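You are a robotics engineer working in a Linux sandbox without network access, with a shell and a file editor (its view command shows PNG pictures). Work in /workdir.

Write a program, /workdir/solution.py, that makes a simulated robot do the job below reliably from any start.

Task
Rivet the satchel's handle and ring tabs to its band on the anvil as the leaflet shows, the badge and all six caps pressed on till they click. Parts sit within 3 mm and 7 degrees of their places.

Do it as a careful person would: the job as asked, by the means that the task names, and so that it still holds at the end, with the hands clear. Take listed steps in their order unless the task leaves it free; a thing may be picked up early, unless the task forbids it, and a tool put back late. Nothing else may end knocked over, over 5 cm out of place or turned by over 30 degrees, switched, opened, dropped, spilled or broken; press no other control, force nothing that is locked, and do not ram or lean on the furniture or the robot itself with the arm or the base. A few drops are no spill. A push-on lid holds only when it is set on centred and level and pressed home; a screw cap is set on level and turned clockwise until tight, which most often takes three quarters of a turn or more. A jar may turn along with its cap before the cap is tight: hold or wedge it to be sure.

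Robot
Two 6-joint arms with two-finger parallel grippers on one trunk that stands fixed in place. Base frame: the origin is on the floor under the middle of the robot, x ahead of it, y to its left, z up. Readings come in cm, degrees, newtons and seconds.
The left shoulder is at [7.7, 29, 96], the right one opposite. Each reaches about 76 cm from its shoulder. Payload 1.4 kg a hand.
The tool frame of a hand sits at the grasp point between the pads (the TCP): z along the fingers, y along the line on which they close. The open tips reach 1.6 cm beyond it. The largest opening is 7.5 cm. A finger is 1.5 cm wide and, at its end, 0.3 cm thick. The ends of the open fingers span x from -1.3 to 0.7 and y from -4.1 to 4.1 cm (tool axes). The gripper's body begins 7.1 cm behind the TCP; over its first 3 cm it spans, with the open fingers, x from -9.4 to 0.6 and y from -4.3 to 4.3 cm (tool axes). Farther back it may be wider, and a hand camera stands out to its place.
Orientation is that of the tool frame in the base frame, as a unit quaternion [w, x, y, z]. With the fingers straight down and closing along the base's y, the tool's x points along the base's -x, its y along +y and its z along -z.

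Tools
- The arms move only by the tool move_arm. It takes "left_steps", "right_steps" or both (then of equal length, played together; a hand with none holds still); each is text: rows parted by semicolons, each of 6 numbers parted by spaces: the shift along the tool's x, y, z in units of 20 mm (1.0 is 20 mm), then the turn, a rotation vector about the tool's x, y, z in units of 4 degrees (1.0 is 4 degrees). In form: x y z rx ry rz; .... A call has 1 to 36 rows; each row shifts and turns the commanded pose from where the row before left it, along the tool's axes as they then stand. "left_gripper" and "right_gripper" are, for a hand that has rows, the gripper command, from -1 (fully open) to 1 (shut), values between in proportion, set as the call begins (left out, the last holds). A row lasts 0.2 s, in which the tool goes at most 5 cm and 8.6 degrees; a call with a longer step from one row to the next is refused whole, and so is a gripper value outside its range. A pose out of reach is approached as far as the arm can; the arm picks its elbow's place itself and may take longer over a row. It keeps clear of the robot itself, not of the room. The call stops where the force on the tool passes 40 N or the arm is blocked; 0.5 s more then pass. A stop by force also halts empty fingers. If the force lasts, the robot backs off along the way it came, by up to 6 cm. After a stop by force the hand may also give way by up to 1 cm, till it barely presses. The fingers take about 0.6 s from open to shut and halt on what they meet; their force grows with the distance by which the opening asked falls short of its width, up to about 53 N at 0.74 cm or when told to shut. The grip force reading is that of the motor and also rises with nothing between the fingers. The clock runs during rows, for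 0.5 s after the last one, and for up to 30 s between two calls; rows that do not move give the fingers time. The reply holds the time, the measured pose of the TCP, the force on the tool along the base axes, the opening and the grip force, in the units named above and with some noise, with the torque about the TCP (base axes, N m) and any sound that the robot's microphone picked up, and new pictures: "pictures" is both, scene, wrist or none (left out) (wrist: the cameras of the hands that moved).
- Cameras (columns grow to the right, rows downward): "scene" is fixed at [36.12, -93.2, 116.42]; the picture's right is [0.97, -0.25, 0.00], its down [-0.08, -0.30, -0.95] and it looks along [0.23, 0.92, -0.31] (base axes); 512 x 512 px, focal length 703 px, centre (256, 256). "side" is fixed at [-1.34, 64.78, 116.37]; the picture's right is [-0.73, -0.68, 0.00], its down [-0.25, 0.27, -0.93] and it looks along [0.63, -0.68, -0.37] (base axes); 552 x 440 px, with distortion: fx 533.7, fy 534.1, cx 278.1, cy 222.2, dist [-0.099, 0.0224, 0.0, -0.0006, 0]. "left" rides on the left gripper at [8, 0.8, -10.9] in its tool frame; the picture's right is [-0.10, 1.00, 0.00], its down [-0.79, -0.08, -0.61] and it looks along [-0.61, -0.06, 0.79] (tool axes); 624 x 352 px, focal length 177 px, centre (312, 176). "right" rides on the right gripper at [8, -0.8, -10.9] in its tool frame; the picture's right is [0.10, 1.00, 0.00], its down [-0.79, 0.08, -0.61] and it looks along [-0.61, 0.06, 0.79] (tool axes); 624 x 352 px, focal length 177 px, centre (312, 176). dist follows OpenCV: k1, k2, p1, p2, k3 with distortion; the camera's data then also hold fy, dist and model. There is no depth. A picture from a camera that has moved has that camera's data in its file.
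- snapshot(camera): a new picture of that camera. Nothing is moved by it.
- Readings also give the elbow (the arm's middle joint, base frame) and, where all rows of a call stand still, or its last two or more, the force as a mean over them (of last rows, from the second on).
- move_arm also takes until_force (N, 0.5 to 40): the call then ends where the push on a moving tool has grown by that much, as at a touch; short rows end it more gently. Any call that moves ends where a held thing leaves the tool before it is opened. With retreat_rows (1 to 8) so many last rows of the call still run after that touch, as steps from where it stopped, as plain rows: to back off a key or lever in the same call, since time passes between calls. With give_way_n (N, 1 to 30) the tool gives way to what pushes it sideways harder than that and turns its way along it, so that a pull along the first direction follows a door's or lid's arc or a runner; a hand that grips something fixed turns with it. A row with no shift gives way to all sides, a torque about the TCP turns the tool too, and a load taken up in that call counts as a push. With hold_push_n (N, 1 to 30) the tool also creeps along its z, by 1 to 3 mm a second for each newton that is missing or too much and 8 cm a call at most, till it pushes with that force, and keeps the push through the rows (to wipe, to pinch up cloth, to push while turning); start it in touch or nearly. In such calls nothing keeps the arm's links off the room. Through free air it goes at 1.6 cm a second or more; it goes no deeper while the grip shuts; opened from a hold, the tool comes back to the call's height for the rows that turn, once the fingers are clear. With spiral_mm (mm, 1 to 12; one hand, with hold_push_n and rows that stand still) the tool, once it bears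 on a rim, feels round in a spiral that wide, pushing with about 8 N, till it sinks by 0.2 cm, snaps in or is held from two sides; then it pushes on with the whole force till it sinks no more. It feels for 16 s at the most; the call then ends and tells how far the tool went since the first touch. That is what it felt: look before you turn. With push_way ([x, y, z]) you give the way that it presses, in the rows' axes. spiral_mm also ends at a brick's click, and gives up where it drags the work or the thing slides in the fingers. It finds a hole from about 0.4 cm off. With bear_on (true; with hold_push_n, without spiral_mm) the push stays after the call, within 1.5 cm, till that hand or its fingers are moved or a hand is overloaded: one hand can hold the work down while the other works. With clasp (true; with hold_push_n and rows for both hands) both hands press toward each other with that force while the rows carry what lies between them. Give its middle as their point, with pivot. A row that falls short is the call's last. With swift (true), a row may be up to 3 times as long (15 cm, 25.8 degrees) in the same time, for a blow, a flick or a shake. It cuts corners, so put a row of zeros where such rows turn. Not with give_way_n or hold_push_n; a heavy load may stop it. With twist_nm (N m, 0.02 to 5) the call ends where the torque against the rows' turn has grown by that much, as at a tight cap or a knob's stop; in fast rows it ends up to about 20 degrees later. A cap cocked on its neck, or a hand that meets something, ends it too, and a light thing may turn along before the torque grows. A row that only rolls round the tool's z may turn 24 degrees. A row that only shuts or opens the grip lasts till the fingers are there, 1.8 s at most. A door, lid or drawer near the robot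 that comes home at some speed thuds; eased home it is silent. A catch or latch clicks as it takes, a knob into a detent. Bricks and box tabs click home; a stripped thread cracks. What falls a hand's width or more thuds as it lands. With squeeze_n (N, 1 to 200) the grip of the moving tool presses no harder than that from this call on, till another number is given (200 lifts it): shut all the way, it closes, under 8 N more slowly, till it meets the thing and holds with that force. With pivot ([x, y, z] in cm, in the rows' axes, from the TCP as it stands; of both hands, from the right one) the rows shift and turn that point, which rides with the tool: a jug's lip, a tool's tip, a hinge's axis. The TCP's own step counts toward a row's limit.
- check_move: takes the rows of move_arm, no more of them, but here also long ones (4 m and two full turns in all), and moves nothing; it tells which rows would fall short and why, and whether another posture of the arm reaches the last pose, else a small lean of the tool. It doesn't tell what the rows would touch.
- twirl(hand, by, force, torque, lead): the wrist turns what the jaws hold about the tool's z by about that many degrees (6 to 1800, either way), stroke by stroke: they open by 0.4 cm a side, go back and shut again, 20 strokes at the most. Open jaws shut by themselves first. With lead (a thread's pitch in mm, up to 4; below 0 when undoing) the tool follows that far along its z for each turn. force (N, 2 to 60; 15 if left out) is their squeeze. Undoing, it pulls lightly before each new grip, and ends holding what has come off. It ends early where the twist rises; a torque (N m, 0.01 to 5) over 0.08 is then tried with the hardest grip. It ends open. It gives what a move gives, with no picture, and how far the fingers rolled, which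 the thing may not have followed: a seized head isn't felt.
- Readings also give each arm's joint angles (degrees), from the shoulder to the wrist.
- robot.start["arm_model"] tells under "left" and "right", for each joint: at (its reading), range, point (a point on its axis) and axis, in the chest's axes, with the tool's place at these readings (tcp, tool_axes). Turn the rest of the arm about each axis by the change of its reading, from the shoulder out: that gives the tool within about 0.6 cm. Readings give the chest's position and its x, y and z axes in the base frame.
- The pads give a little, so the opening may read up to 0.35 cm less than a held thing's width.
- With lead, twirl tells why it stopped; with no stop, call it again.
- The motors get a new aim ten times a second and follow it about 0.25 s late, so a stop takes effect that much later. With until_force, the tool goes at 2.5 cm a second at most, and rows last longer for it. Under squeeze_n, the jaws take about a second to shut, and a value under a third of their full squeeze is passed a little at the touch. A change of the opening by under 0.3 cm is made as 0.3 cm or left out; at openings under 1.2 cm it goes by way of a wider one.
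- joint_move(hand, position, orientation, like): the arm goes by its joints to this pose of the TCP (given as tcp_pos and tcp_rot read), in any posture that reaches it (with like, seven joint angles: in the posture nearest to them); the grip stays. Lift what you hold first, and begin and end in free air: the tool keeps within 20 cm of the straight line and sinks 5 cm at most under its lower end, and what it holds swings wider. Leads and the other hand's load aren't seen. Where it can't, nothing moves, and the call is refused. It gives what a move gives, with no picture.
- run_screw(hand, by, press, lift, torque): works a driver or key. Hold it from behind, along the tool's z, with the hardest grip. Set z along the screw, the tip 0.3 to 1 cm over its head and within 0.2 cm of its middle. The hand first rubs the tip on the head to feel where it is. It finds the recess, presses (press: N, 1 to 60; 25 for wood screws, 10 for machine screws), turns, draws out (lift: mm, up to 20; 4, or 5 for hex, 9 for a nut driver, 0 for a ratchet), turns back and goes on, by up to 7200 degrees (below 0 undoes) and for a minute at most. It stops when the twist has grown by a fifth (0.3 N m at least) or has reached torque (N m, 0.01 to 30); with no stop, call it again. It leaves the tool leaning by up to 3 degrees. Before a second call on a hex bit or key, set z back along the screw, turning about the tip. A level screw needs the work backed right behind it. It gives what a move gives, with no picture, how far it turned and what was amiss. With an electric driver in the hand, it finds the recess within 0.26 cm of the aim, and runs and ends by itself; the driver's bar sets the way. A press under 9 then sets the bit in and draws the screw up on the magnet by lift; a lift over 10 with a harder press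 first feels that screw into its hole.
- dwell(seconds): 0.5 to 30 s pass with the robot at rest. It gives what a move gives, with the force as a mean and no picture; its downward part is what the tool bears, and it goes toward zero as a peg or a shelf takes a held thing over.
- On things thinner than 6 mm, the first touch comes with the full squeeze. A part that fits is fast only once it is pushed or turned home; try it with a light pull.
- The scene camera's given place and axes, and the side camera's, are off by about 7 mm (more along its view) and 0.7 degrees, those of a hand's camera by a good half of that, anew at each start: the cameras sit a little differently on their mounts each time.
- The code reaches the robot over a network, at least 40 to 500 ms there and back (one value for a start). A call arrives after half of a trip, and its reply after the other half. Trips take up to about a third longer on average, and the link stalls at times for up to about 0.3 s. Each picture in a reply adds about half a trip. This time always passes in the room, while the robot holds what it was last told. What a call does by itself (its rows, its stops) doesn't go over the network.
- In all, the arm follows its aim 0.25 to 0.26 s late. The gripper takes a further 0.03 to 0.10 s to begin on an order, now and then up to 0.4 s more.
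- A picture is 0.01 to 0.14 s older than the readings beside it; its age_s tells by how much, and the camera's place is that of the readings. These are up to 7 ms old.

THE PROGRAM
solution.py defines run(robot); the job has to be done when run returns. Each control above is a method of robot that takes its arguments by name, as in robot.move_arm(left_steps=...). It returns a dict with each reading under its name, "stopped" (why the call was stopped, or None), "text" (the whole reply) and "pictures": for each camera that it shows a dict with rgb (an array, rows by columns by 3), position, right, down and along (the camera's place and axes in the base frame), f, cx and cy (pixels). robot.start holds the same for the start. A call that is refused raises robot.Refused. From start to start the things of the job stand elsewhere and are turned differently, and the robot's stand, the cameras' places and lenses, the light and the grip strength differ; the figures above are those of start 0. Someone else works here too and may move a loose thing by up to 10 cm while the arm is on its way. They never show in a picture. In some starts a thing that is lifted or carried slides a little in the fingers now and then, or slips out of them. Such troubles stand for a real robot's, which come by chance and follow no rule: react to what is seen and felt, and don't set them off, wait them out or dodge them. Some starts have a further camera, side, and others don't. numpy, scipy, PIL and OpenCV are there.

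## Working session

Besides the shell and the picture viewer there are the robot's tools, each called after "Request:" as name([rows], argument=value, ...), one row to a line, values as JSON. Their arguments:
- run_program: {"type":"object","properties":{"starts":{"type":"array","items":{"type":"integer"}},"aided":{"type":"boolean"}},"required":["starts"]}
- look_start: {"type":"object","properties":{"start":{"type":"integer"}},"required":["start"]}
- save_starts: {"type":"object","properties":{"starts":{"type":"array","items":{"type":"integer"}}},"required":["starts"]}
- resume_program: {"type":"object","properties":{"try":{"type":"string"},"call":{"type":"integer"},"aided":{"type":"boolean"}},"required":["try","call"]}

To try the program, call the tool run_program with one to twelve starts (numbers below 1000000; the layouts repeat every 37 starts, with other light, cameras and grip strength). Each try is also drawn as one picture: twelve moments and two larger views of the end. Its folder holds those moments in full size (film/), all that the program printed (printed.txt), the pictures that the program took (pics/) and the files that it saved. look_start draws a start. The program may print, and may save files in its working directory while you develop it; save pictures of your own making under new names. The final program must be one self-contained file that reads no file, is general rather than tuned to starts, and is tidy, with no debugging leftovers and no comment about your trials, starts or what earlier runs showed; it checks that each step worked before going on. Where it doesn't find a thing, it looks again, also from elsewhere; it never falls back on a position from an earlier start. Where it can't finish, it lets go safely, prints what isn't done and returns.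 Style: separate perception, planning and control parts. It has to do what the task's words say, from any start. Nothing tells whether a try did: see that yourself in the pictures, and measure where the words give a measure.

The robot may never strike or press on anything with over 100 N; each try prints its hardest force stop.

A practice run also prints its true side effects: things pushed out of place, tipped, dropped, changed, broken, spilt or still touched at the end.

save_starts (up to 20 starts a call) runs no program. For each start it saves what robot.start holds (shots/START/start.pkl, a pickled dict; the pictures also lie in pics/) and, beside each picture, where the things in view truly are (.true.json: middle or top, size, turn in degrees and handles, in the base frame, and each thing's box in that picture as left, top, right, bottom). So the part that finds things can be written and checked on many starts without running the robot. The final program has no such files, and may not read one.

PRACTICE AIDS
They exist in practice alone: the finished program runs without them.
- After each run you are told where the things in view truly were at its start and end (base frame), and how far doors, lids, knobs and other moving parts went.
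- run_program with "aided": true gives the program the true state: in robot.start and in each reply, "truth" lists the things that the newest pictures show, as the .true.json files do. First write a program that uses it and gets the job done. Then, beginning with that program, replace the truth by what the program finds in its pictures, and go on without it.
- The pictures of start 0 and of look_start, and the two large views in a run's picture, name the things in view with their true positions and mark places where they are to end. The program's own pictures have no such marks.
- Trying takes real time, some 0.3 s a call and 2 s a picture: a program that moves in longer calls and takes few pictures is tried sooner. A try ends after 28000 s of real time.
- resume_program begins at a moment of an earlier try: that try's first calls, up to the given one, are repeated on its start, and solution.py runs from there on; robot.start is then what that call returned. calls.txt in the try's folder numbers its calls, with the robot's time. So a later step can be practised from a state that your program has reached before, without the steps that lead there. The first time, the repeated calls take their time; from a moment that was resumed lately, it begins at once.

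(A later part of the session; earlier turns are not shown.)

Request:
run_program(starts=[300,301,302,303,304,305,306,307,308,309,310,311])

```text
start 300: the program ran to its end; ended at 1732 s after 614 calls; force stops 0; side effects: none; picture: runs/066_start300/film.png
truly, at the start (base frame, cm): stiffening strip middle [47.9, 24.6, 76.1], turned -12.0 degrees; leather band middle [46.5, 18.0, 76.2], turned -12.0 degrees; rivet post middle [32.1, -9.2, 74.8], turned 42.0 degrees; rivet post middle [53.7, -29.2, 74.8], turned 164.0 degrees; rivet post middle [58.3, -28.6, 74.8], turned 136.0 degrees; rivet post middle [43.7, -26.7, 76.0], turned 90.0 degrees; rivet post middle [28.6, -22.9, 74.8], turned -14.0 degrees; rivet post middle [50.6, -26.6, 74.8], turned 11.0 degrees; leather handle middle [60.0, -12.8, 76.7], turned 90.0 degrees; ring tab middle [30.5, -31.5, 75.5], turned 86.0 degrees; ring tab middle [36.1, 8.5, 75.5], turned -14.0 degrees; rivet cap middle [40.2, -21.5, 74.5], turned -1.0 degrees; rivet cap middle [54.4, -13.8, 74.5], turned -117.0 degrees; rivet cap middle [34.0, -14.3, 74.5], turned 100.0 degrees; rivet cap middle [52.9, -23.0, 74.5], turned -72.0 degrees; rivet cap middle [37.5, -17.2, 74.5], turned 142.0 degrees
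truly, at the end (base frame, cm): stiffening strip middle [47.4, -6.0, 76.7], turned -90.0 degrees; leather band middle [47.4, -6.0, 76.9], turned -90.0 degrees; rivet post middle [47.4, 6.1, 77.2], turned 71.0 degrees; rivet post middle [47.5, -18.1, 77.2], turned 136.0 degrees; rivet post middle [47.4, -15.6, 77.2], turned 53.0 degrees; leather handle middle [47.4, -6.1, 79.7], turned 90.0 degrees; ring tab middle [47.4, -18.6, 78.6], turned -90.0 degrees; ring tab middle [47.4, 6.7, 78.6], turned 86.0 degrees; rivet cap middle [47.4, -15.6, 78.0], turned 29.0 degrees; rivet cap middle [47.4, 3.5, 78.0], turned -86.0 degrees; rivet cap middle [47.4, 1.4, 78.0], turned -155.0 degrees; rivet cap middle [47.4, -13.6, 78.0], turned -88.0 degrees; rivet cap middle [47.5, -18.1, 78.0], turned -144.0 degrees; rivet cap middle [47.4, 6.1, 78.0], turned 64.0 degrees; oval badge middle [47.4, -6.0, 77.2], turned -90.0 degrees; thumb nut middle [38.5, 42.0, 75.1], turned -90.0 degrees

start 301: the program ran to its end; ended at 2645 s after 959 calls; force stops 0; side effects: none; picture: runs/066_start301/film.png
truly, at the start (base frame, cm): stiffening strip middle [59.6, 30.1, 76.1], turned -20.0 degrees; leather band middle [57.4, 23.8, 76.2], turned -20.0 degrees; rivet post middle [45.5, -27.7, 74.8], turned 73.0 degrees; rivet post middle [47.8, -9.4, 74.8], turned -14.0 degrees; rivet post middle [56.7, -28.1, 74.8], turned 173.0 degrees; rivet post middle [37.7, 8.2, 74.8], turned -122.0 degrees; rivet post middle [39.7, -21.3, 74.8], turned -47.0 degrees; rivet post middle [47.6, 5.7, 74.8], turned 75.0 degrees; leather handle middle [71.3, 4.9, 76.7], turned 102.0 degrees; ring tab middle [43.1, 7.3, 75.5], turned 167.0 degrees; ring tab middle [63.1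, 0.4, 75.5], turned 175.0 degrees; rivet cap middle [40.7, -2.9, 74.5], turned -161.0 degrees; rivet cap middle [41.2, -9.6, 74.5], turned -24.0 degrees; rivet cap middle [65.2, -5.9, 74.5], turned -150.0 degrees; rivet cap middle [67.7, -19.9, 74.5], turned -91.0 degrees; rivet cap middle [50.5, -6.4, 74.5], turned 154.0 degrees
truly, at the end (base frame, cm): stiffening strip middle [57.4, 4.0, 76.7], turned -90.0 degrees; leather band middle [57.4, 4.0, 76.9], turned -90.0 degrees; rivet post middle [57.4, 13.5, 77.2], turned -27.0 degrees; rivet post middle [57.5, 16.1, 77.2], turned 168.0 degrees; leather handle middle [57.5, 4.0, 79.7], turned 90.0 degrees; ring tab middle [57.5, -8.8, 78.6], turned -90.0 degrees; ring tab middle [57.5, 16.6, 78.6], turned 90.0 degrees; rivet cap middle [57.4, -5.6, 78.0], turned -91.0 degrees; rivet cap middle [57.5, -8.2, 78.0], turned 5.0 degrees; rivet cap middle [57.5, 11.4, 78.0], turned -46.0 degrees; rivet cap middle [57.4, 13.5, 78.0], turned 29.0 degrees; rivet cap middle [57.4, -3.6, 78.0], turned -160.0 degrees; rivet cap middle [57.5, 16.1, 78.0], turned 97.0 degrees; oval badge middle [57.4, 4.0, 77.2], turned -90.0 degrees; thumb nut middle [48.5, 46.0, 75.1], turned -90.0 degrees; thumb nut middle [48.5, 52.0, 75.1], turned -90.0 degrees
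Setback at 1538 s: the handle at 0.0 cm from the anvil's middle does not sit well.
Setback at 1590 s: the handle has turned between the fingers.
Setback at 1868 s: the cap does not snap on.
Setback at 2277 s: the cap does not snap on.

start 302: the program ran to its end; ended at 5321 s after 1572 calls; force stops 1, the hardest at 40 N; side effects: none; picture: runs/066_start302/film.png
truly, at the start (base frame, cm): stiffening strip middle [41.0, 44.5, 76.1], turned -11.0 degrees; leather band middle [39.7, 38.0, 76.2], turned -11.0 degrees; rivet post middle [28.0, -13.1, 74.8], turned 103.0 degrees; rivet post middle [46.2, -9.4, 74.8], turned -104.0 degrees; rivet post middle [29.0, 6.4, 74.8], turned 82.0 degrees; rivet post middle [47.4, 18.5, 74.8], turned 155.0 degrees; rivet post middle [40.8, 22.6, 75.6], turned 112.0 degrees; rivet post middle [26.0, -17.7, 74.8], turned -17.0 degrees; leather handle middle [57.2, 12.6, 76.7], turned 58.0 degrees; ring tab middle [34.6, 24.1, 75.5], turned -113.0 degrees; ring tab middle [36.3, 7.0, 75.5], turned -45.0 degrees; rivet cap middle [57.6, -9.3, 74.5], turned -159.0 degrees; rivet cap middle [52.6, -6.9, 74.5], turned 83.0 degrees; rivet cap middle [57.3, -13.3, 74.5], turned 72.0 degrees; rivet cap middle [26.8, -0.4, 74.5], turned -142.0 degrees; rivet cap middle [46.5, 9.9, 74.5], turned -75.0 degrees
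truly, at the end (base frame, cm): stiffening strip middle [42.4, 14.0, 76.7], turned -90.0 degrees; leather band middle [42.4, 14.0, 76.9], turned -90.0 degrees; rivet post middle [42.4, 26.1, 77.2], turned 167.0 degrees; rivet post middle [42.4, 23.5, 77.2], turned -103.0 degrees; rivet post middle [42.4, 21.4, 77.2], turned 105.0 degrees; leather handle middle [48.3, 14.6, 75.0], turned 99.0 degrees; ring tab middle [42.5, 1.5, 78.6], turned -89.0 degrees; ring tab middle [42.4, 26.6, 78.6], turned 92.0 degrees; rivet cap middle [57.6, -9.3, 74.5], turned -159.0 degrees; rivet cap middle [52.6, -6.9, 74.5], turned 83.0 degrees; rivet cap middle [57.3, -13.3, 74.5], turned 72.0 degrees; rivet cap middle [26.8, -0.4, 74.5], turned -142.0 degrees; rivet cap middle [36.9, 19.8, 74.5], turned -113.0 degrees; rivet cap middle [24.0, -5.5, 74.5], turned -55.0 degrees; oval badge middle [42.4, 14.0, 77.2], turned -88.0 degrees; thumb nut middle [33.5, 56.0, 75.1], turned -90.0 degrees
Setback at 854 s: the cap near x = 45.7, y = 10.0 leaves no room for the fingers.
Setback at 1916 s: the handle does not go over its posts.
Setback at 2006 s: the handle has turned between the fingers.
Setback at 2055 s: the left arm was stopped on its way.
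Setback at 2058 s: the handle near x = 50.3, y = 15.6 has slipped out of the fingers.
Setback at 2700 s: no handle can be taken up.
Setback at 3030 s: no handle can be taken up.
Setback at 3356 s: no handle can be taken up.
Setback at 3684 s: no handle can be taken up.
Setback at 4004 s: no handle can be taken up.
Setback at 4331 s: no handle can be taken up.
Setback at 4659 s: no handle can be taken up.
Setback at 4982 s: no handle can be taken up.
Setback at 5304 s: no handle can be taken up.
Stopped: the handle at 0.0 cm from the anvil's middle does not stay in its place.
Not done: the handle at 0.0 cm from the anvil's middle.
Not done: the cap at 12.1 cm from the anvil's middle.
Not done: the cap at -12.1 cm from the anvil's middle.
Not done: the cap at -9.6 cm from the anvil's middle.
Not done: the cap at -7.5 cm from the anvil's middle.
Not done: the cap at 7.5 cm from the anvil's middle.
Not done: the cap at 9.6 cm from the anvil's middle.

start 303: the program ran to its end; ended at 2093 s after 775 calls; force stops 1, the hardest at 40 N; side effects: none; picture: runs/066_start303/film.png
truly, at the start (base frame, cm): stiffening strip middle [44.3, 39.3, 76.1], turned 12.0 degrees; leather band middle [45.7, 32.8, 76.2], turned 12.0 degrees; rivet post middle [37.2, 10.5, 74.8], turned 62.0 degrees; rivet post middle [57.4, -6.5, 74.4], turned -132.0 degrees; rivet post middle [40.3, -3.3, 74.8], turned 109.0 degrees; rivet post middle [37.4, -11.5, 74.8], turned 33.0 degrees; rivet post middle [45.4, -0.2, 74.8], turned -57.0 degrees; leather handle middle [63.5, 0.3, 76.7], turned 94.0 degrees; ring tab middle [58.0, 16.5, 75.5], turned 52.0 degrees; ring tab middle [35.8, 23.4, 75.5], turned -38.0 degrees; rivet cap middle [68.0, -18.3, 74.5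], turned -59.0 degrees; rivet cap middle [51.4, -19.7, 75.7], turned 27.0 degrees; rivet cap middle [34.9, -0.3, 74.5], turned -149.0 degrees; rivet cap middle [41.2, 0.0, 74.5], turned 137.0 degrees; rivet cap middle [44.9, 16.5, 74.5], turned -36.0 degrees; rivet cap middle [58.8, -20.8, 74.5], turned -113.0 degrees
truly, at the end (base frame, cm): stiffening strip middle [52.4, 9.0, 76.7], turned 90.0 degrees; leather band middle [52.5, 9.0, 76.9], turned 90.0 degrees; rivet post middle [52.4, 21.0, 77.2], turned 137.0 degrees; rivet post middle [52.5, 1.5, 77.2], turned -95.0 degrees; leather handle middle [52.5, 9.0, 79.7], turned 90.0 degrees; ring tab middle [52.4, 21.6, 78.6], turned 91.0 degrees; ring tab middle [52.5, -3.6, 78.6], turned -90.0 degrees; rivet cap middle [52.4, 18.6, 78.0], turned 60.0 degrees; rivet cap middle [52.4, 16.5, 78.0], turned 27.0 degrees; rivet cap middle [52.5, -0.7, 78.0], turned -180.0 degrees; rivet cap middle [52.4, 21.0, 78.0], turned -178.0 degrees; rivet cap middle [52.5, 1.5, 78.0], turned 10.0 degrees; rivet cap middle [52.5, -3.1, 78.0], turned -79.0 degrees; oval badge middle [52.5, 9.0, 77.2], turned -90.0 degrees; thumb nut middle [43.5, 51.0, 75.1], turned -90.0 degrees; strap rest middle [45.1, 35.9, 75.0], turned -78.0 degrees

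start 304: the program ran to its end; ended at 2677 s after 935 calls; force stops 0; side effects: none; picture: runs/066_start304/film.png
truly, at the start (base frame, cm): stiffening strip middle [41.2, 42.6, 76.1], turned 18.0 degrees; leather band middle [43.2, 36.2, 76.2], turned 18.0 degrees; rivet post middle [25.9, 22.7, 74.8], turned -76.0 degrees; rivet post middle [25.0, 18.3, 74.8], turned 177.0 degrees; rivet post middle [40.4, 3.0, 75.6], turned 4.0 degrees; rivet post middle [29.0, 2.8, 74.8], turned 132.0 degrees; rivet post middle [32.8, -17.8, 74.8], turned 112.0 degrees; rivet post middle [41.0, -1.5, 74.8], turned -51.0 degrees; leather handle middle [53.3, -1.9, 76.7], turned -74.0 degrees; ring tab middle [31.8, 18.2, 75.5], turned -43.0 degrees; ring tab middle [31.7, 26.0, 75.5], turned 101.0 degrees; rivet cap middle [53.5, -15.4, 74.5], turned -5.0 degrees; rivet cap middle [45.3, 20.4, 75.3], turned -103.0 degrees; rivet cap middle [47.2, 5.7, 74.5], turned 103.0 degrees; rivet cap middle [54.4, 13.4, 74.5], turned 153.0 degrees; rivet cap middle [26.1, 9.0, 74.5], turned -162.0 degrees
truly, at the end (base frame, cm): stiffening strip middle [42.5, 14.0, 76.7], turned -90.0 degrees; leather band middle [42.4, 14.0, 76.9], turned -90.0 degrees; rivet post middle [42.4, 6.5, 77.2], turned 15.0 degrees; rivet post middle [42.4, 4.3, 77.2], turned -104.0 degrees; rivet post middle [42.5, 21.5, 77.2], turned 44.0 degrees; rivet post middle [42.4, 26.1, 77.2], turned -137.0 degrees; rivet post middle [42.4, 1.9, 77.2], turned 45.0 degrees; rivet post middle [42.4, 23.5, 77.2], turned 78.0 degrees; leather handle middle [42.5, 14.0, 79.7], turned -90.0 degrees; ring tab middle [42.4, 1.3, 78.6], turned -91.0 degrees; ring tab middle [42.4,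 26.6, 78.6], turned 92.0 degrees; rivet cap middle [42.4, 23.5, 78.0], turned 85.0 degrees; rivet cap middle [42.4, 26.1, 78.0], turned -71.0 degrees; rivet cap middle [42.4, 1.9, 78.0], turned -179.0 degrees; rivet cap middle [42.4, 4.3, 78.0], turned 151.0 degrees; rivet cap middle [42.4, 6.5, 78.0], turned -179.0 degrees
Setback at 531 s: the post near x = 39.8, y = 3.6 is missed by 0.7 cm.
Setback at 620 s: the cap near x = 46.5, y = 6.2 is no longer there.

start 305: the program ran to its end; ended at 1741 s after 634 calls; force stops 0; side effects: none; picture: runs/066_start305/film.png
truly, at the start (base frame, cm): stiffening strip middle [40.8, 40.4, 76.1], turned 7.0 degrees; leather band middle [41.6, 33.8, 76.2], turned 7.0 degrees; rivet post middle [42.7, 1.9, 74.8], turned -130.0 degrees; rivet post middle [41.6, -4.3, 74.8], turned 162.0 degrees; rivet post middle [33.8, 1.6, 74.8], turned 122.0 degrees; rivet post middle [31.4, -15.5, 74.8], turned -118.0 degrees; rivet post middle [54.4, -14.4, 74.8], turned -57.0 degrees; leather handle middle [56.2, 13.7, 76.7], turned -89.0 degrees; ring tab middle [64.2, 20.8, 75.5], turned 132.0 degrees; ring tab middle [58.9, -2.1, 75.5], turned -59.0 degrees; rivet cap middle [60.9, 2.4, 74.5], turned -132.0 degrees; rivet cap middle [41.0, 16.7, 74.5], turned -15.0 degrees; rivet cap middle [53.7, -6.0, 74.5], turned 3.0 degrees; rivet cap middle [31.9, 12.2, 74.5], turned 161.0 degrees; rivet cap middle [61.4, -9.7, 74.5], turned -165.0 degrees; oval badge middle [38.9, 10.2, 75.6], turned -117.0 degrees
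truly, at the end (base frame, cm): stiffening strip middle [47.4, 9.0, 76.7], turned -90.0 degrees; leather band middle [47.5, 9.0, 76.9], turned -90.0 degrees; rivet post middle [47.5, 16.5, 77.2], turned 100.0 degrees; rivet post middle [47.5, 21.0, 77.2], turned -142.0 degrees; leather handle middle [47.5, 9.0, 79.7], turned -90.0 degrees; ring tab middle [47.4, 21.6, 78.6], turned 91.0 degrees; ring tab middle [47.4, -3.7, 78.6], turned -91.0 degrees; rivet cap middle [47.5, 18.6, 78.0], turned -12.0 degrees; rivet cap middle [47.4, -3.1, 78.0], turned 2.0 degrees; rivet cap middle [47.5, -0.6, 78.0], turned 31.0 degrees; rivet cap middle [47.5, 16.5, 78.0], turned 21.0 degrees; rivet cap middle [47.5, 21.0, 78.0], turned -166.0 degrees; rivet cap middle [47.4, 1.5, 78.0], turned -89.0 degrees; oval badge middle [47.5, 9.0, 77.2], turned -90.0 degrees; thumb nut middle [38.5, 51.0, 75.1], turned -90.0 degrees; strap rest middle [41.3, 36.9, 75.0], turned -83.0 degrees
Setback at 1060 s: the ring tab near x = 63.8, y = 20.9 is no longer there.

start 306: the program ran to its end; ended at 1862 s after 627 calls; force stops 0; side effects: none; picture: runs/066_start306/film.png
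truly, at the start (base frame, cm): stiffening strip middle [40.6, 22.9, 76.1], turned -3.0 degrees; leather band middle [40.2, 16.3, 76.2], turned -3.0 degrees; rivet post middle [40.5, -2.8, 75.6], turned 70.0 degrees; rivet post middle [57.0, -15.0, 74.8], turned -167.0 degrees; rivet post middle [24.8, -27.9, 74.8], turned 135.0 degrees; rivet post middle [49.0, -5.2, 74.8], turned 176.0 degrees; rivet post middle [55.6, -24.0, 74.8], turned 57.0 degrees; rivet post middle [26.6, -35.4, 74.8], turned 146.0 degrees; leather handle middle [57.0, -2.0, 76.7], turned 110.0 degrees; ring tab middle [33.3, -6.6, 75.5], turned -130.0 degrees; ring tab middle [34.0, 1.2, 75.5], turned 100.0 degrees; rivet cap middle [50.6, -22.0, 74.5], turned 145.0 degrees; rivet cap middle [26.7, -30.9, 74.5], turned 170.0 degrees; rivet cap middle [48.5, -15.1, 74.5], turned -99.0 degrees; rivet cap middle [36.3, -30.1, 75.7], turned 61.0 degrees; rivet cap middle [52.2, -18.3, 74.5], turned -156.0 degrees
truly, at the end (base frame, cm): stiffening strip middle [42.5, -6.0, 76.7], turned -90.0 degrees; leather band middle [42.5, -6.1, 76.9], turned -90.0 degrees; rivet post middle [42.4, -15.7, 77.2], turned -76.0 degrees; rivet post middle [42.4, -13.6, 77.2], turned -134.0 degrees; rivet post middle [42.5, 1.4, 77.2], turned -165.0 degrees; rivet post middle [42.5, 3.5, 77.2], turned 41.0 degrees; rivet post middle [42.4, -18.1, 77.2], turned -124.0 degrees; leather handle middle [42.5, -6.2, 79.7], turned 90.0 degrees; ring tab middle [42.4, -18.6, 78.6], turned -91.0 degrees; ring tab middle [42.5, 6.5, 78.6], turned 89.0 degrees; rivet cap middle [42.4, -18.1, 78.0], turned 145.0 degrees; rivet cap middle [42.5, 3.5, 78.0], turned -40.0 degrees; rivet cap middle [42.5, 6.1, 78.0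], turned -113.0 degrees; rivet cap middle [42.4, -13.6, 78.0], turned 45.0 degrees; rivet cap middle [42.4, -15.7, 78.0], turned -126.0 degrees; rivet cap middle [42.5, 1.4, 78.0], turned -124.0 degrees

start 307: the program ran to its end; ended at 2074 s after 751 calls; force stops 0; side effects: none; picture: runs/066_start307/film.png
truly, at the start (base frame, cm): stiffening strip middle [41.9, 34.6, 76.1], turned 6.0 degrees; leather band middle [42.6, 27.9, 76.2], turned 6.0 degrees; rivet post middle [37.2, 6.3, 74.8], turned -105.0 degrees; rivet post middle [37.8, -9.7, 74.8], turned 56.0 degrees; rivet post middle [58.0, -25.5, 74.8], turned 53.0 degrees; rivet post middle [28.2, -24.8, 74.8], turned -166.0 degrees; rivet post middle [28.5, 3.4, 74.8], turned -18.0 degrees; rivet post middle [51.7, -11.3, 74.8], turned -171.0 degrees; leather handle middle [58.0, 0.2, 76.7], turned -90.0 degrees; ring tab middle [64.6, -5.6, 75.5], turned 126.0 degrees; ring tab middle [69.3, 8.3, 75.5], turned 149.0 degrees; rivet cap middle [34.8, 3.0, 74.5], turned 72.0 degrees; rivet cap middle [54.2, -22.9, 74.5], turned -163.0 degrees; rivet cap middle [31.7, -24.9, 74.5], turned -167.0 degrees; rivet cap middle [61.6, -0.4, 74.5], turned -15.0 degrees; rivet cap middle [33.1, -11.7, 74.5], turned 166.0 degrees
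truly, at the end (base frame, cm): stiffening strip middle [47.4, 4.0, 76.7], turned -90.0 degrees; leather band middle [47.4, 4.0, 76.9], turned -90.0 degrees; rivet post middle [47.4, 16.1, 77.2], turned -11.0 degrees; rivet post middle [47.4, 11.4, 77.2], turned 146.0 degrees; rivet post middle [47.4, -5.6, 77.2], turned 145.0 degrees; rivet post middle [47.4, -3.6, 77.2], turned 102.0 degrees; rivet post middle [47.4, 13.5, 77.2], turned 79.0 degrees; rivet post middle [47.4, -8.2, 77.2], turned -78.0 degrees; leather handle middle [47.4, 4.0, 79.7], turned -90.0 degrees; ring tab middle [47.5, 16.5, 78.6], turned 89.0 degrees; ring tab middle [47.4, -8.7, 78.6], turned -93.0 degrees; rivet cap middle [47.4, 16.1, 78.0], turned 133.0 degrees; rivet cap middle [47.4, -5.6, 78.0], turned -55.0 degrees; rivet cap middle [47.4, 11.4, 78.0], turned 163.0 degrees; rivet cap middle [47.4, 13.5, 78.0], turned 72.0 degrees; rivet cap middle [47.4, -8.2, 78.0], turned -118.0 degrees
Setback at 1560 s: the right arm was stopped on its way.
Setback at 1563 s: the cap near x = 53.2, y = -22.5 has slipped out of the fingers.

start 308: the program ran to its end; ended at 2439 s after 828 calls; force stops 0; side effects: none; picture: runs/066_start308/film.png
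truly, at the start (base frame, cm): stiffening strip middle [49.3, 39.1, 76.1], turned -13.0 degrees; leather band middle [47.8, 32.5, 76.2], turned -13.0 degrees; rivet post middle [63.8, 1.9, 74.8], turned 60.0 degrees; rivet post middle [34.0, -0.6, 74.8], turned 38.0 degrees; rivet post middle [35.6, -6.3, 74.8], turned -28.0 degrees; rivet post middle [33.7, -21.6, 74.8], turned -119.0 degrees; rivet post middle [41.0, -0.6, 74.8], turned -16.0 degrees; leather handle middle [54.2, 12.5, 76.7], turned -97.0 degrees; ring tab middle [37.0, 13.4, 75.5], turned -92.0 degrees; ring tab middle [30.5, -15.1, 75.5], turned 151.0 degrees; rivet cap middle [40.3, 9.0, 74.5], turned 8.0 degrees; rivet cap middle [35.5, 2.9, 74.5], turned 50.0 degrees; rivet cap middle [55.6, -9.7, 74.5], turned 22.0 degrees; rivet cap middle [45.5, 3.1, 75.3], turned -31.0 degrees; rivet cap middle [40.5, -22.9, 74.5], turned 124.0 degrees; rivet cap middle [29.8, -8.6, 74.5], turned 63.0 degrees
truly, at the end (base frame, cm): stiffening strip middle [47.5, 9.0, 76.7], turned -90.0 degrees; leather band middle [47.4, 9.0, 76.9], turned -90.0 degrees; rivet post middle [47.4, -0.7, 77.2], turned -13.0 degrees; rivet post middle [47.4, 18.6, 77.2], turned 126.0 degrees; rivet post middle [47.4, 21.1, 77.2], turned 76.0 degrees; leather handle middle [47.4, 9.0, 79.7], turned -90.0 degrees; ring tab middle [47.4, 21.6, 78.6], turned 90.0 degrees; ring tab middle [47.4, -3.7, 78.6], turned -90.0 degrees; rivet cap middle [47.4, 1.4, 78.0], turned -66.0 degrees; rivet cap middle [47.4, -0.7, 78.0], turned 125.0 degrees; rivet cap middle [47.4, 18.6, 78.0], turned -23.0 degrees; rivet cap middle [47.4, 16.4, 78.0], turned -29.0 degrees; rivet cap middle [47.4, -3.2, 78.0], turned -41.0 degrees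; rivet cap middle [47.4, 21.1, 78.0], turned 80.0 degrees; oval badge middle [47.4, 9.0, 77.2], turned -90.0 degrees; thumb nut middle [38.5, 51.0, 75.1], turned -90.0 degrees
Setback at 1518 s: the ring tab near x = 30.2, y = -15.9 is not held well at an opening of 0.70 cm.
Setback at 1580 s: the ring tab near x = 29.9, y = -16.2 is not held well at an opening of 0.67 cm.
Setback at 1638 s: the ring tab near x = 30.0, y = -16.0 is not held well at an opening of 0.67 cm.
Setback at 1915 s: the cap does not snap on.

start 309: the program ran to its end; ended at 8042 s after 2264 calls; force stops 1, the hardest at 40 N; side effects: none; picture: runs/066_start309/film.png
truly, at the start (base frame, cm): stiffening strip middle [37.2, 35.2, 76.1], turned -24.0 degrees; leather band middle [34.5, 29.1, 76.2], turned -24.0 degrees; rivet post middle [30.8, -19.7, 74.8], turned 62.0 degrees; rivet post middle [39.6, 2.2, 75.6], turned 171.0 degrees; rivet post middle [39.4, -12.6, 74.8], turned -10.0 degrees; rivet post middle [38.3, -9.7, 74.8], turned 71.0 degrees; rivet post middle [30.7, -9.6, 74.8], turned 14.0 degrees; rivet post middle [54.6, -16.8, 74.8], turned -93.0 degrees; leather handle middle [50.6, 7.6, 76.7], turned 93.0 degrees; ring tab middle [62.1, 4.8, 75.5], turned 71.0 degrees; ring tab middle [27.0, 10.4, 75.5], turned -90.0 degrees; rivet cap middle [27.2, -6.2, 74.5], turned -160.0 degrees; rivet cap middle [30.5, -3.6, 74.5], turned 5.0 degrees; rivet cap middle [45.4, -7.6, 75.3], turned -18.0 degrees; rivet cap middle [52.0, -20.2, 74.5], turned 123.0 degrees; rivet cap middle [58.2, -3.5, 74.5], turned -129.0 degrees
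truly, at the end (base frame, cm): stiffening strip middle [47.0, 2.8, 74.8], turned -87.0 degrees; leather band middle [48.0, 3.5, 74.4], turned -90.0 degrees; rivet post middle [42.6, -5.7, 77.2], turned -35.0 degrees; rivet post middle [42.5, 16.1, 77.2], turned -47.0 degrees; rivet post middle [42.4, -3.5, 77.2], turned -14.0 degrees; rivet post middle [42.5, 11.5, 77.2], turned -160.0 degrees; rivet post middle [42.4, 13.6, 77.2], turned 126.0 degrees; rivet post middle [42.5, -8.2, 77.2], turned -44.0 degrees; leather handle middle [50.8, 7.9, 76.7], turned 94.0 degrees; ring tab middle [62.1, 4.8, 75.5], turned 71.0 degrees; ring tab middle [27.0, 10.4, 75.5], turned -90.0 degrees; rivet cap middle [27.2, -6.2, 74.5], turned -160.0 degrees; rivet cap middle [30.5, -3.6, 74.5], turned 5.0 degrees; rivet cap middle [26.8, 0.0, 74.5], turned 26.0 degrees; rivet cap middle [52.0, -20.2, 74.5], turned 123.0 degrees; rivet cap middle [58.2, -3.5, 74.5], turned -129.0 degrees
Setback at 945 s: the post near x = 30.9, y = -19.3 leaves no room for the fingers.
Setback at 1000 s: the post at 7.5 cm from the anvil's middle does not sit well.
Setback at 1652 s: the badge does not go into its place.
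Setback at 2101 s: the band near x = 42.6, y = 4.4 is not to be seen in its place.
Setback at 2487 s: the left arm was stopped on its way.
Setback at 2489 s: the strip near x = 43.1, y = 8.2 has slipped out of the fingers.
Setback at 2946 s: the post near x = 42.4, y = 16.7 is not to be seen in its place.
Setback at 3610 s: the post near x = 42.4, y = 16.7 is not to be seen in its place.
Setback at 4602 s: the post near x = 42.6, y = -7.5 is not to be seen in its place.
Setback at 5206 s: the post near x = 46.0, y = -5.1 leaves no room for the fingers.
Setback at 5708 s: the post near x = 46.6, y = -2.8 is not held well at an opening of 0.00 cm.
Setback at 6147 s: the post near x = 45.9, y = -4.5 is not held well at an opening of 0.00 cm.
Setback at 7117 s: the strip near x = 42.6, y = -4.0 has slipped out of the fingers.
Stopped: no strip can be taken up.
Not done: the strip at 0.0 cm from the anvil's middle.
Not done: the band at 0.0 cm from the anvil's middle.
Not done: the badge at 0.0 cm from the anvil's middle.
Not done: the ring tab at 12.1 cm from the anvil's middle.
Not done: the ring tab at -12.1 cm from the anvil's middle.
Not done: the handle at 0.0 cm from the anvil's middle.
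Not done: the cap at 12.1 cm from the anvil's middle.
Not done: the cap at -12.1 cm from the anvil's middle.
Not done: the cap at -9.6 cm from the anvil's middle.
Not done: the cap at -7.5 cm from the anvil's middle.
Not done: the cap at 7.5 cm from the anvil's middle.
Not done: the cap at 9.6 cm from the anvil's middle.

start 310: the program ran to its end; ended at 5336 s after 1487 calls; force stops 0; side effects: none; picture: runs/066_start310/film.png
truly, at the start (base frame, cm): stiffening strip middle [50.4, 38.4, 76.1], turned -14.0 degrees; leather band middle [48.7, 31.9, 76.2], turned -14.0 degrees; rivet post middle [36.5, 14.9, 74.8], turned 69.0 degrees; rivet post middle [36.1, -13.7, 74.8], turned 177.0 degrees; rivet post middle [34.7, -6.5, 74.8], turned -138.0 degrees; rivet post middle [37.7, -8.7, 74.8], turned 9.0 degrees; rivet post middle [48.5, 4.5, 74.8], turned 120.0 degrees; leather handle middle [59.4, 8.9, 76.7], turned -83.0 degrees; ring tab middle [38.3, -1.9, 75.5], turned 132.0 degrees; ring tab middle [42.6, 5.8, 75.5], turned -120.0 degrees; rivet cap middle [67.0, -16.8, 74.5], turned -40.0 degrees; rivet cap middle [59.3, -12.4, 74.5], turned -99.0 degrees; rivet cap middle [50.1, 11.6, 75.3], turned 173.0 degrees; rivet cap middle [65.8, 9.5, 74.5], turned -81.0 degrees; rivet cap middle [42.4, -13.3, 75.7], turned 35.0 degrees; rivet cap middle [69.7, 0.5, 74.5], turned 109.0 degrees
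truly, at the end (base frame, cm): stiffening strip middle [52.5, 8.9, 76.7], turned -90.0 degrees; leather band middle [52.4, 9.0, 76.9], turned -90.0 degrees; rivet post middle [52.4, 21.1, 77.2], turned 166.0 degrees; rivet post middle [52.4, 16.5, 77.2], turned 125.0 degrees; leather handle middle [62.9, 10.1, 75.0], turned -77.0 degrees; ring tab middle [52.4, 21.6, 78.6], turned 90.0 degrees; ring tab middle [52.4, -3.7, 78.6], turned -91.0 degrees; rivet cap middle [67.0, -16.8, 74.5], turned -40.0 degrees; rivet cap middle [59.3, -12.4, 74.5], turned -99.0 degrees; rivet cap middle [44.8, 1.1, 74.5], turned 157.0 degrees; rivet cap middle [71.1, 9.0, 74.5], turned -23.0 degrees; rivet cap middle [42.4, -13.3, 75.7], turned 35.0 degrees; rivet cap middle [69.7, 0.5, 74.5], turned 109.0 degrees; oval badge middle [52.4, 9.0, 77.2], turned -90.0 degrees; thumb nut middle [43.5, 51.0, 75.1], turned -90.0 degrees; thumb nut middle [43.5, 57.0, 75.1], turned -90.0 degrees
Setback at 1339 s: the ring tab near x = 42.3, y = 6.3 is no longer there.
Setback at 1465 s: the left arm was stopped on its way.
Setback at 1467 s: the handle near x = 57.4, y = 9.5 has slipped out of the fingers.
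Setback at 2105 s: no handle can be taken up.
Setback at 2428 s: no handle can be taken up.
Setback at 2750 s: no handle can be taken up.
Setback at 3070 s: no handle can be taken up.
Setback at 3394 s: no handle can be taken up.
Setback at 3714 s: no handle can be taken up.
Setback at 4036 s: no handle can be taken up.
Setback at 4356 s: no handle can be taken up.
Setback at 4676 s: no handle can be taken up.
Setback at 4998 s: no handle can be taken up.
Setback at 5319 s: no handle can be taken up.
Stopped: the handle at 0.0 cm from the anvil's middle does not stay in its place.
Not done: the handle at 0.0 cm from the anvil's middle.
Not done: the cap at 12.1 cm from the anvil's middle.
Not done: the cap at -12.1 cm from the anvil's middle.
Not done: the cap at -9.6 cm from the anvil's middle.
Not done: the cap at -7.5 cm from the anvil's middle.
Not done: the cap at 7.5 cm from the anvil's middle.
Not done: the cap at 9.6 cm from the anvil's middle.

start 311: the program ran to its end; ended at 2278 s after 754 calls; force stops 0; side effects: none; picture: runs/066_start311/film.png
truly, at the start (base frame, cm): stiffening strip middle [39.9, 36.8, 76.1], turned 4.0 degrees; leather band middle [40.4, 30.1, 76.2], turned 4.0 degrees; rivet post middle [27.4, -22.0, 74.8], turned 50.0 degrees; rivet post middle [28.4, -3.2, 74.8], turned 104.0 degrees; leather handle middle [56.0, 9.3, 76.7], turned -96.0 degrees; ring tab middle [60.7, 25.2, 75.5], turned 120.0 degrees; ring tab middle [34.1, 11.8, 75.5], turned 37.0 degrees; rivet cap middle [52.5, 0.7, 74.5], turned -21.0 degrees; rivet cap middle [40.1, 1.3, 74.5], turned 163.0 degrees; rivet cap middle [33.4, -12.6, 75.7], turned 139.0 degrees; rivet cap middle [38.6, 10.2, 74.5], turned 112.0 degrees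; oval badge middle [38.5, -4.0, 75.6], turned -69.0 degrees; strap rest middle [40.1, 33.3, 75.0], turned -86.0 degrees; badge rest middle [38.5, -4.0, 74.7], turned -69.0 degrees; thumb nut middle [38.5, 51.0, 75.1], turned -90.0 degrees; rivet block middle [41.0, -15.3, 74.6], turned -90.0 degrees
truly, at the end (base frame, cm): stiffening strip middle [47.4, 8.9, 76.7], turned -90.0 degrees; leather band middle [47.4, 8.9, 76.9], turned -90.0 degrees; leather handle middle [47.4, 8.9, 79.7], turned -90.0 degrees; ring tab middle [47.6, -3.7, 78.6], turned -90.0 degrees; ring tab middle [47.5, 21.6, 78.6], turned 90.0 degrees; rivet cap middle [47.5, -3.1, 78.0], turned -142.0 degrees; rivet cap middle [47.5, 1.5, 78.0], turned 92.0 degrees; rivet cap middle [47.4, 21.1, 78.0], turned -153.0 degrees; rivet cap middle [47.4, -0.7, 78.0], turned -172.0 degrees; oval badge middle [47.4, 8.9, 77.2], turned -90.0 degrees; thumb nut middle [38.5, 51.0, 75.1], turned -90.0 degrees; strap rest middle [40.1, 33.3, 75.0], turned -86.0 degrees; thumb nut middle [38.5, 57.0, 75.1], turned -90.0 degrees; bearing cover middle [38.5, 66.2, 74.7], turned -94.0 degrees; well lid middle [51.5, 54.0, 74.8], turned -94.0 degrees; rivet block middle [41.0, -15.3, 74.6], turned -90.0 degrees
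Setback at 997 s: the right arm was stopped on its way.
Setback at 1000 s: the post near x = 31.8, y = -17.1 has slipped out of the fingers.
```

```bash
cd /workdir; ls runs | tail -12
```

```text
066_start300
066_start301
066_start302
066_start303
066_start304
066_start305
066_start306
066_start307
066_start308
066_start309
066_start310
066_start311
```

```bash
cd /workdir; ls -la; cmp solution.py tmp/final_066.py && echo same; wc -l solution.py src/*; ls runs | tail -20; nproc
```

```text
total 208
drwxr-xr-x  10 agent agent   4096 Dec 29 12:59 .
drwxr-xr-x  22 root  root    4096 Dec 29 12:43 ..
drwxr-xr-x   2 agent agent   4096 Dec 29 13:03 __pycache__
drwxr-xr-x   2 agent agent   4096 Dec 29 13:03 dev
-rwxr-xr-x   1 agent agent    152 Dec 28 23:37 final.sh
-rwxr-xr-x   1 agent agent    148 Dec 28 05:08 mk.sh
drwxr-xr-x   2 agent agent   4096 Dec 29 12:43 pics
drwxr-xr-x 219 agent agent  12288 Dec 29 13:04 runs
drwxr-xr-x  39 agent agent   4096 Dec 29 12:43 shots
-rw-r--r--   1 agent agent 146490 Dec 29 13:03 solution.py
drwxr-xr-x   2 agent agent   4096 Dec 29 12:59 src
drwxr-xr-x   3 agent agent   4096 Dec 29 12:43 start0
drwxr-xr-x  27 agent agent   4096 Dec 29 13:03 tmp
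same
  2891 solution.py
   179 src/10_geometry.py
   356 src/20_camera.py
   208 src/21_shapes.py
    80 src/22_parts.py
   438 src/23_find.py
    18 src/24_scene.py
    88 src/25_scene.py
   159 src/26_survey.py
   437 src/30_plan.py
   218 src/40_arm.py
   368 src/50_hands.py
   392 src/60_job.py
  5832 total
064_start296
064_start297
064_start298
064_start299
065_start288
065_start289
065_start291
065_start293
066_start300
066_start301
066_start302
066_start303
066_start304
066_start305
066_start306
066_start307
066_start308
066_start309
066_start310
066_start311
2
```

```bash
cd /workdir; ls runs/066_start300 runs/066_start300/film; for s in 300 301 302 303 304 305 306 307 308 309 310 311; do echo "== $s: $(wc -l < runs/066_start$s/calls.txt) calls; last: $(tail -1 runs/066_start$s/calls.txt | cut -c1-80)"; cut -c1-170 runs/066_start$s/printed.txt | head -24; done
```

```text
runs/066_start300:
calls.txt
film
film.png
pics
printed.txt
solution.py

runs/066_start300/film:
00_0s.png
01_46s.png
02_110s.png
03_192s.png
04_285s.png
05_411s.png
06_569s.png
07_791s.png
08_1031s.png
09_1272s.png
10_1501s.png
11_1732s.png
== 300: 614 calls; last: 614 1731.7 s move_arm
== 301: 959 calls; last: 959 2645.2 s move_arm
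Setback at 1538 s: the handle at 0.0 cm from the anvil's middle does not sit well.
Setback at 1590 s: the handle has turned between the fingers.
Setback at 1868 s: the cap does not snap on.
Setback at 2277 s: the cap does not snap on.
== 302: 1572 calls; last: 1572 5321.0 s move_arm
Setback at 854 s: the cap near x = 45.7, y = 10.0 leaves no room for the fingers.
Setback at 1916 s: the handle does not go over its posts.
Setback at 2006 s: the handle has turned between the fingers.
Setback at 2055 s: the left arm was stopped on its way.
Setback at 2058 s: the handle near x = 50.3, y = 15.6 has slipped out of the fingers.
Setback at 2700 s: no handle can be taken up.
Setback at 3030 s: no handle can be taken up.
Setback at 3356 s: no handle can be taken up.
Setback at 3684 s: no handle can be taken up.
Setback at 4004 s: no handle can be taken up.
Setback at 4331 s: no handle can be taken up.
Setback at 4659 s: no handle can be taken up.
Setback at 4982 s: no handle can be taken up.
Setback at 5304 s: no handle can be taken up.
Stopped: the handle at 0.0 cm from the anvil's middle does not stay in its place.
Not done: the handle at 0.0 cm from the anvil's middle.
Not done: the cap at 12.1 cm from the anvil's middle.
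Not done: the cap at -12.1 cm from the anvil's middle.
Not done: the cap at -9.6 cm from the anvil's middle.
Not done: the cap at -7.5 cm from the anvil's middle.
Not done: the cap at 7.5 cm from the anvil's middle.
Not done: the cap at 9.6 cm from the anvil's middle.
== 303: 775 calls; last: 775 2092.6 s move_arm
== 304: 935 calls; last: 935 2677.1 s move_arm
Setback at 531 s: the post near x = 39.8, y = 3.6 is missed by 0.7 cm.
Setback at 620 s: the cap near x = 46.5, y = 6.2 is no longer there.
== 305: 634 calls; last: 634 1740.7 s move_arm
Setback at 1060 s: the ring tab near x = 63.8, y = 20.9 is no longer there.
== 306: 627 calls; last: 627 1862.2 s move_arm
== 307: 751 calls; last: 751 2073.8 s move_arm
Setback at 1560 s: the right arm was stopped on its way.
Setback at 1563 s: the cap near x = 53.2, y = -22.5 has slipped out of the fingers.
== 308: 828 calls; last: 828 2438.8 s move_arm
Setback at 1518 s: the ring tab near x = 30.2, y = -15.9 is not held well at an opening of 0.70 cm.
Setback at 1580 s: the ring tab near x = 29.9, y = -16.2 is not held well at an opening of 0.67 cm.
Setback at 1638 s: the ring tab near x = 30.0, y = -16.0 is not held well at an opening of 0.67 cm.
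Setback at 1915 s: the cap does not snap on.
== 309: 2264 calls; last: 2264 8042.2 s move_arm
Setback at 945 s: the post near x = 30.9, y = -19.3 leaves no room for the fingers.
Setback at 1000 s: the post at 7.5 cm from the anvil's middle does not sit well.
Setback at 1652 s: the badge does not go into its place.
Setback at 2101 s: the band near x = 42.6, y = 4.4 is not to be seen in its place.
Setback at 2487 s: the left arm was stopped on its way.
Setback at 2489 s: the strip near x = 43.1, y = 8.2 has slipped out of the fingers.
Setback at 2946 s: the post near x = 42.4, y = 16.7 is not to be seen in its place.
Setback at 3610 s: the post near x = 42.4, y = 16.7 is not to be seen in its place.
Setback at 4602 s: the post near x = 42.6, y = -7.5 is not to be seen in its place.
Setback at 5206 s: the post near x = 46.0, y = -5.1 leaves no room for the fingers.
Setback at 5708 s: the post near x = 46.6, y = -2.8 is not held well at an opening of 0.00 cm.
Setback at 6147 s: the post near x = 45.9, y = -4.5 is not held well at an opening of 0.00 cm.
Setback at 7117 s: the strip near x = 42.6, y = -4.0 has slipped out of the fingers.
Stopped: no strip can be taken up.
Not done: the strip at 0.0 cm from the anvil's middle.
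Not done: the band at 0.0 cm from the anvil's middle.
Not done: the badge at 0.0 cm from the anvil's middle.
Not done: the ring tab at 12.1 cm from the anvil's middle.
Not done: the ring tab at -12.1 cm from the anvil's middle.
Not done: the handle at 0.0 cm from the anvil's middle.
Not done: the cap at 12.1 cm from the anvil's middle.
Not done: the cap at -12.1 cm from the anvil's middle.
Not done: the cap at -9.6 cm from the anvil's middle.
Not done: the cap at -7.5 cm from the anvil's middle.
== 310: 1487 calls; last: 1487 5335.9 s move_arm
Setback at 1339 s: the ring tab near x = 42.3, y = 6.3 is no longer there.
Setback at 1465 s: the left arm was stopped on its way.
Setback at 1467 s: the handle near x = 57.4, y = 9.5 has slipped out of the fingers.
Setback at 2105 s: no handle can be taken up.
Setback at 2428 s: no handle can be taken up.
Setback at 2750 s: no handle can be taken up.
Setback at 3070 s: no handle can be taken up.
Setback at 3394 s: no handle can be taken up.
Setback at 3714 s: no handle can be taken up.
Setback at 4036 s: no handle can be taken up.
Setback at 4356 s: no handle can be taken up.
Setback at 4676 s: no handle can be taken up.
Setback at 4998 s: no handle can be taken up.
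Setback at 5319 s: no handle can be taken up.
Stopped: the handle at 0.0 cm from the anvil's middle does not stay in its place.
Not done: the handle at 0.0 cm from the anvil's middle.
Not done: the cap at 12.1 cm from the anvil's middle.
Not done: the cap at -12.1 cm from the anvil's middle.
Not done: the cap at -9.6 cm from the anvil's middle.
Not done: the cap at -7.5 cm from the anvil's middle.
Not done: the cap at 7.5 cm from the anvil's middle.
Not done: the cap at 9.6 cm from the anvil's middle.
== 311: 754 calls; last: 754 2278.4 s move_arm
Setback at 997 s: the right arm was stopped on its way.
Setback at 1000 s: the post near x = 31.8, y = -17.1 has slipped out of the fingers.
```

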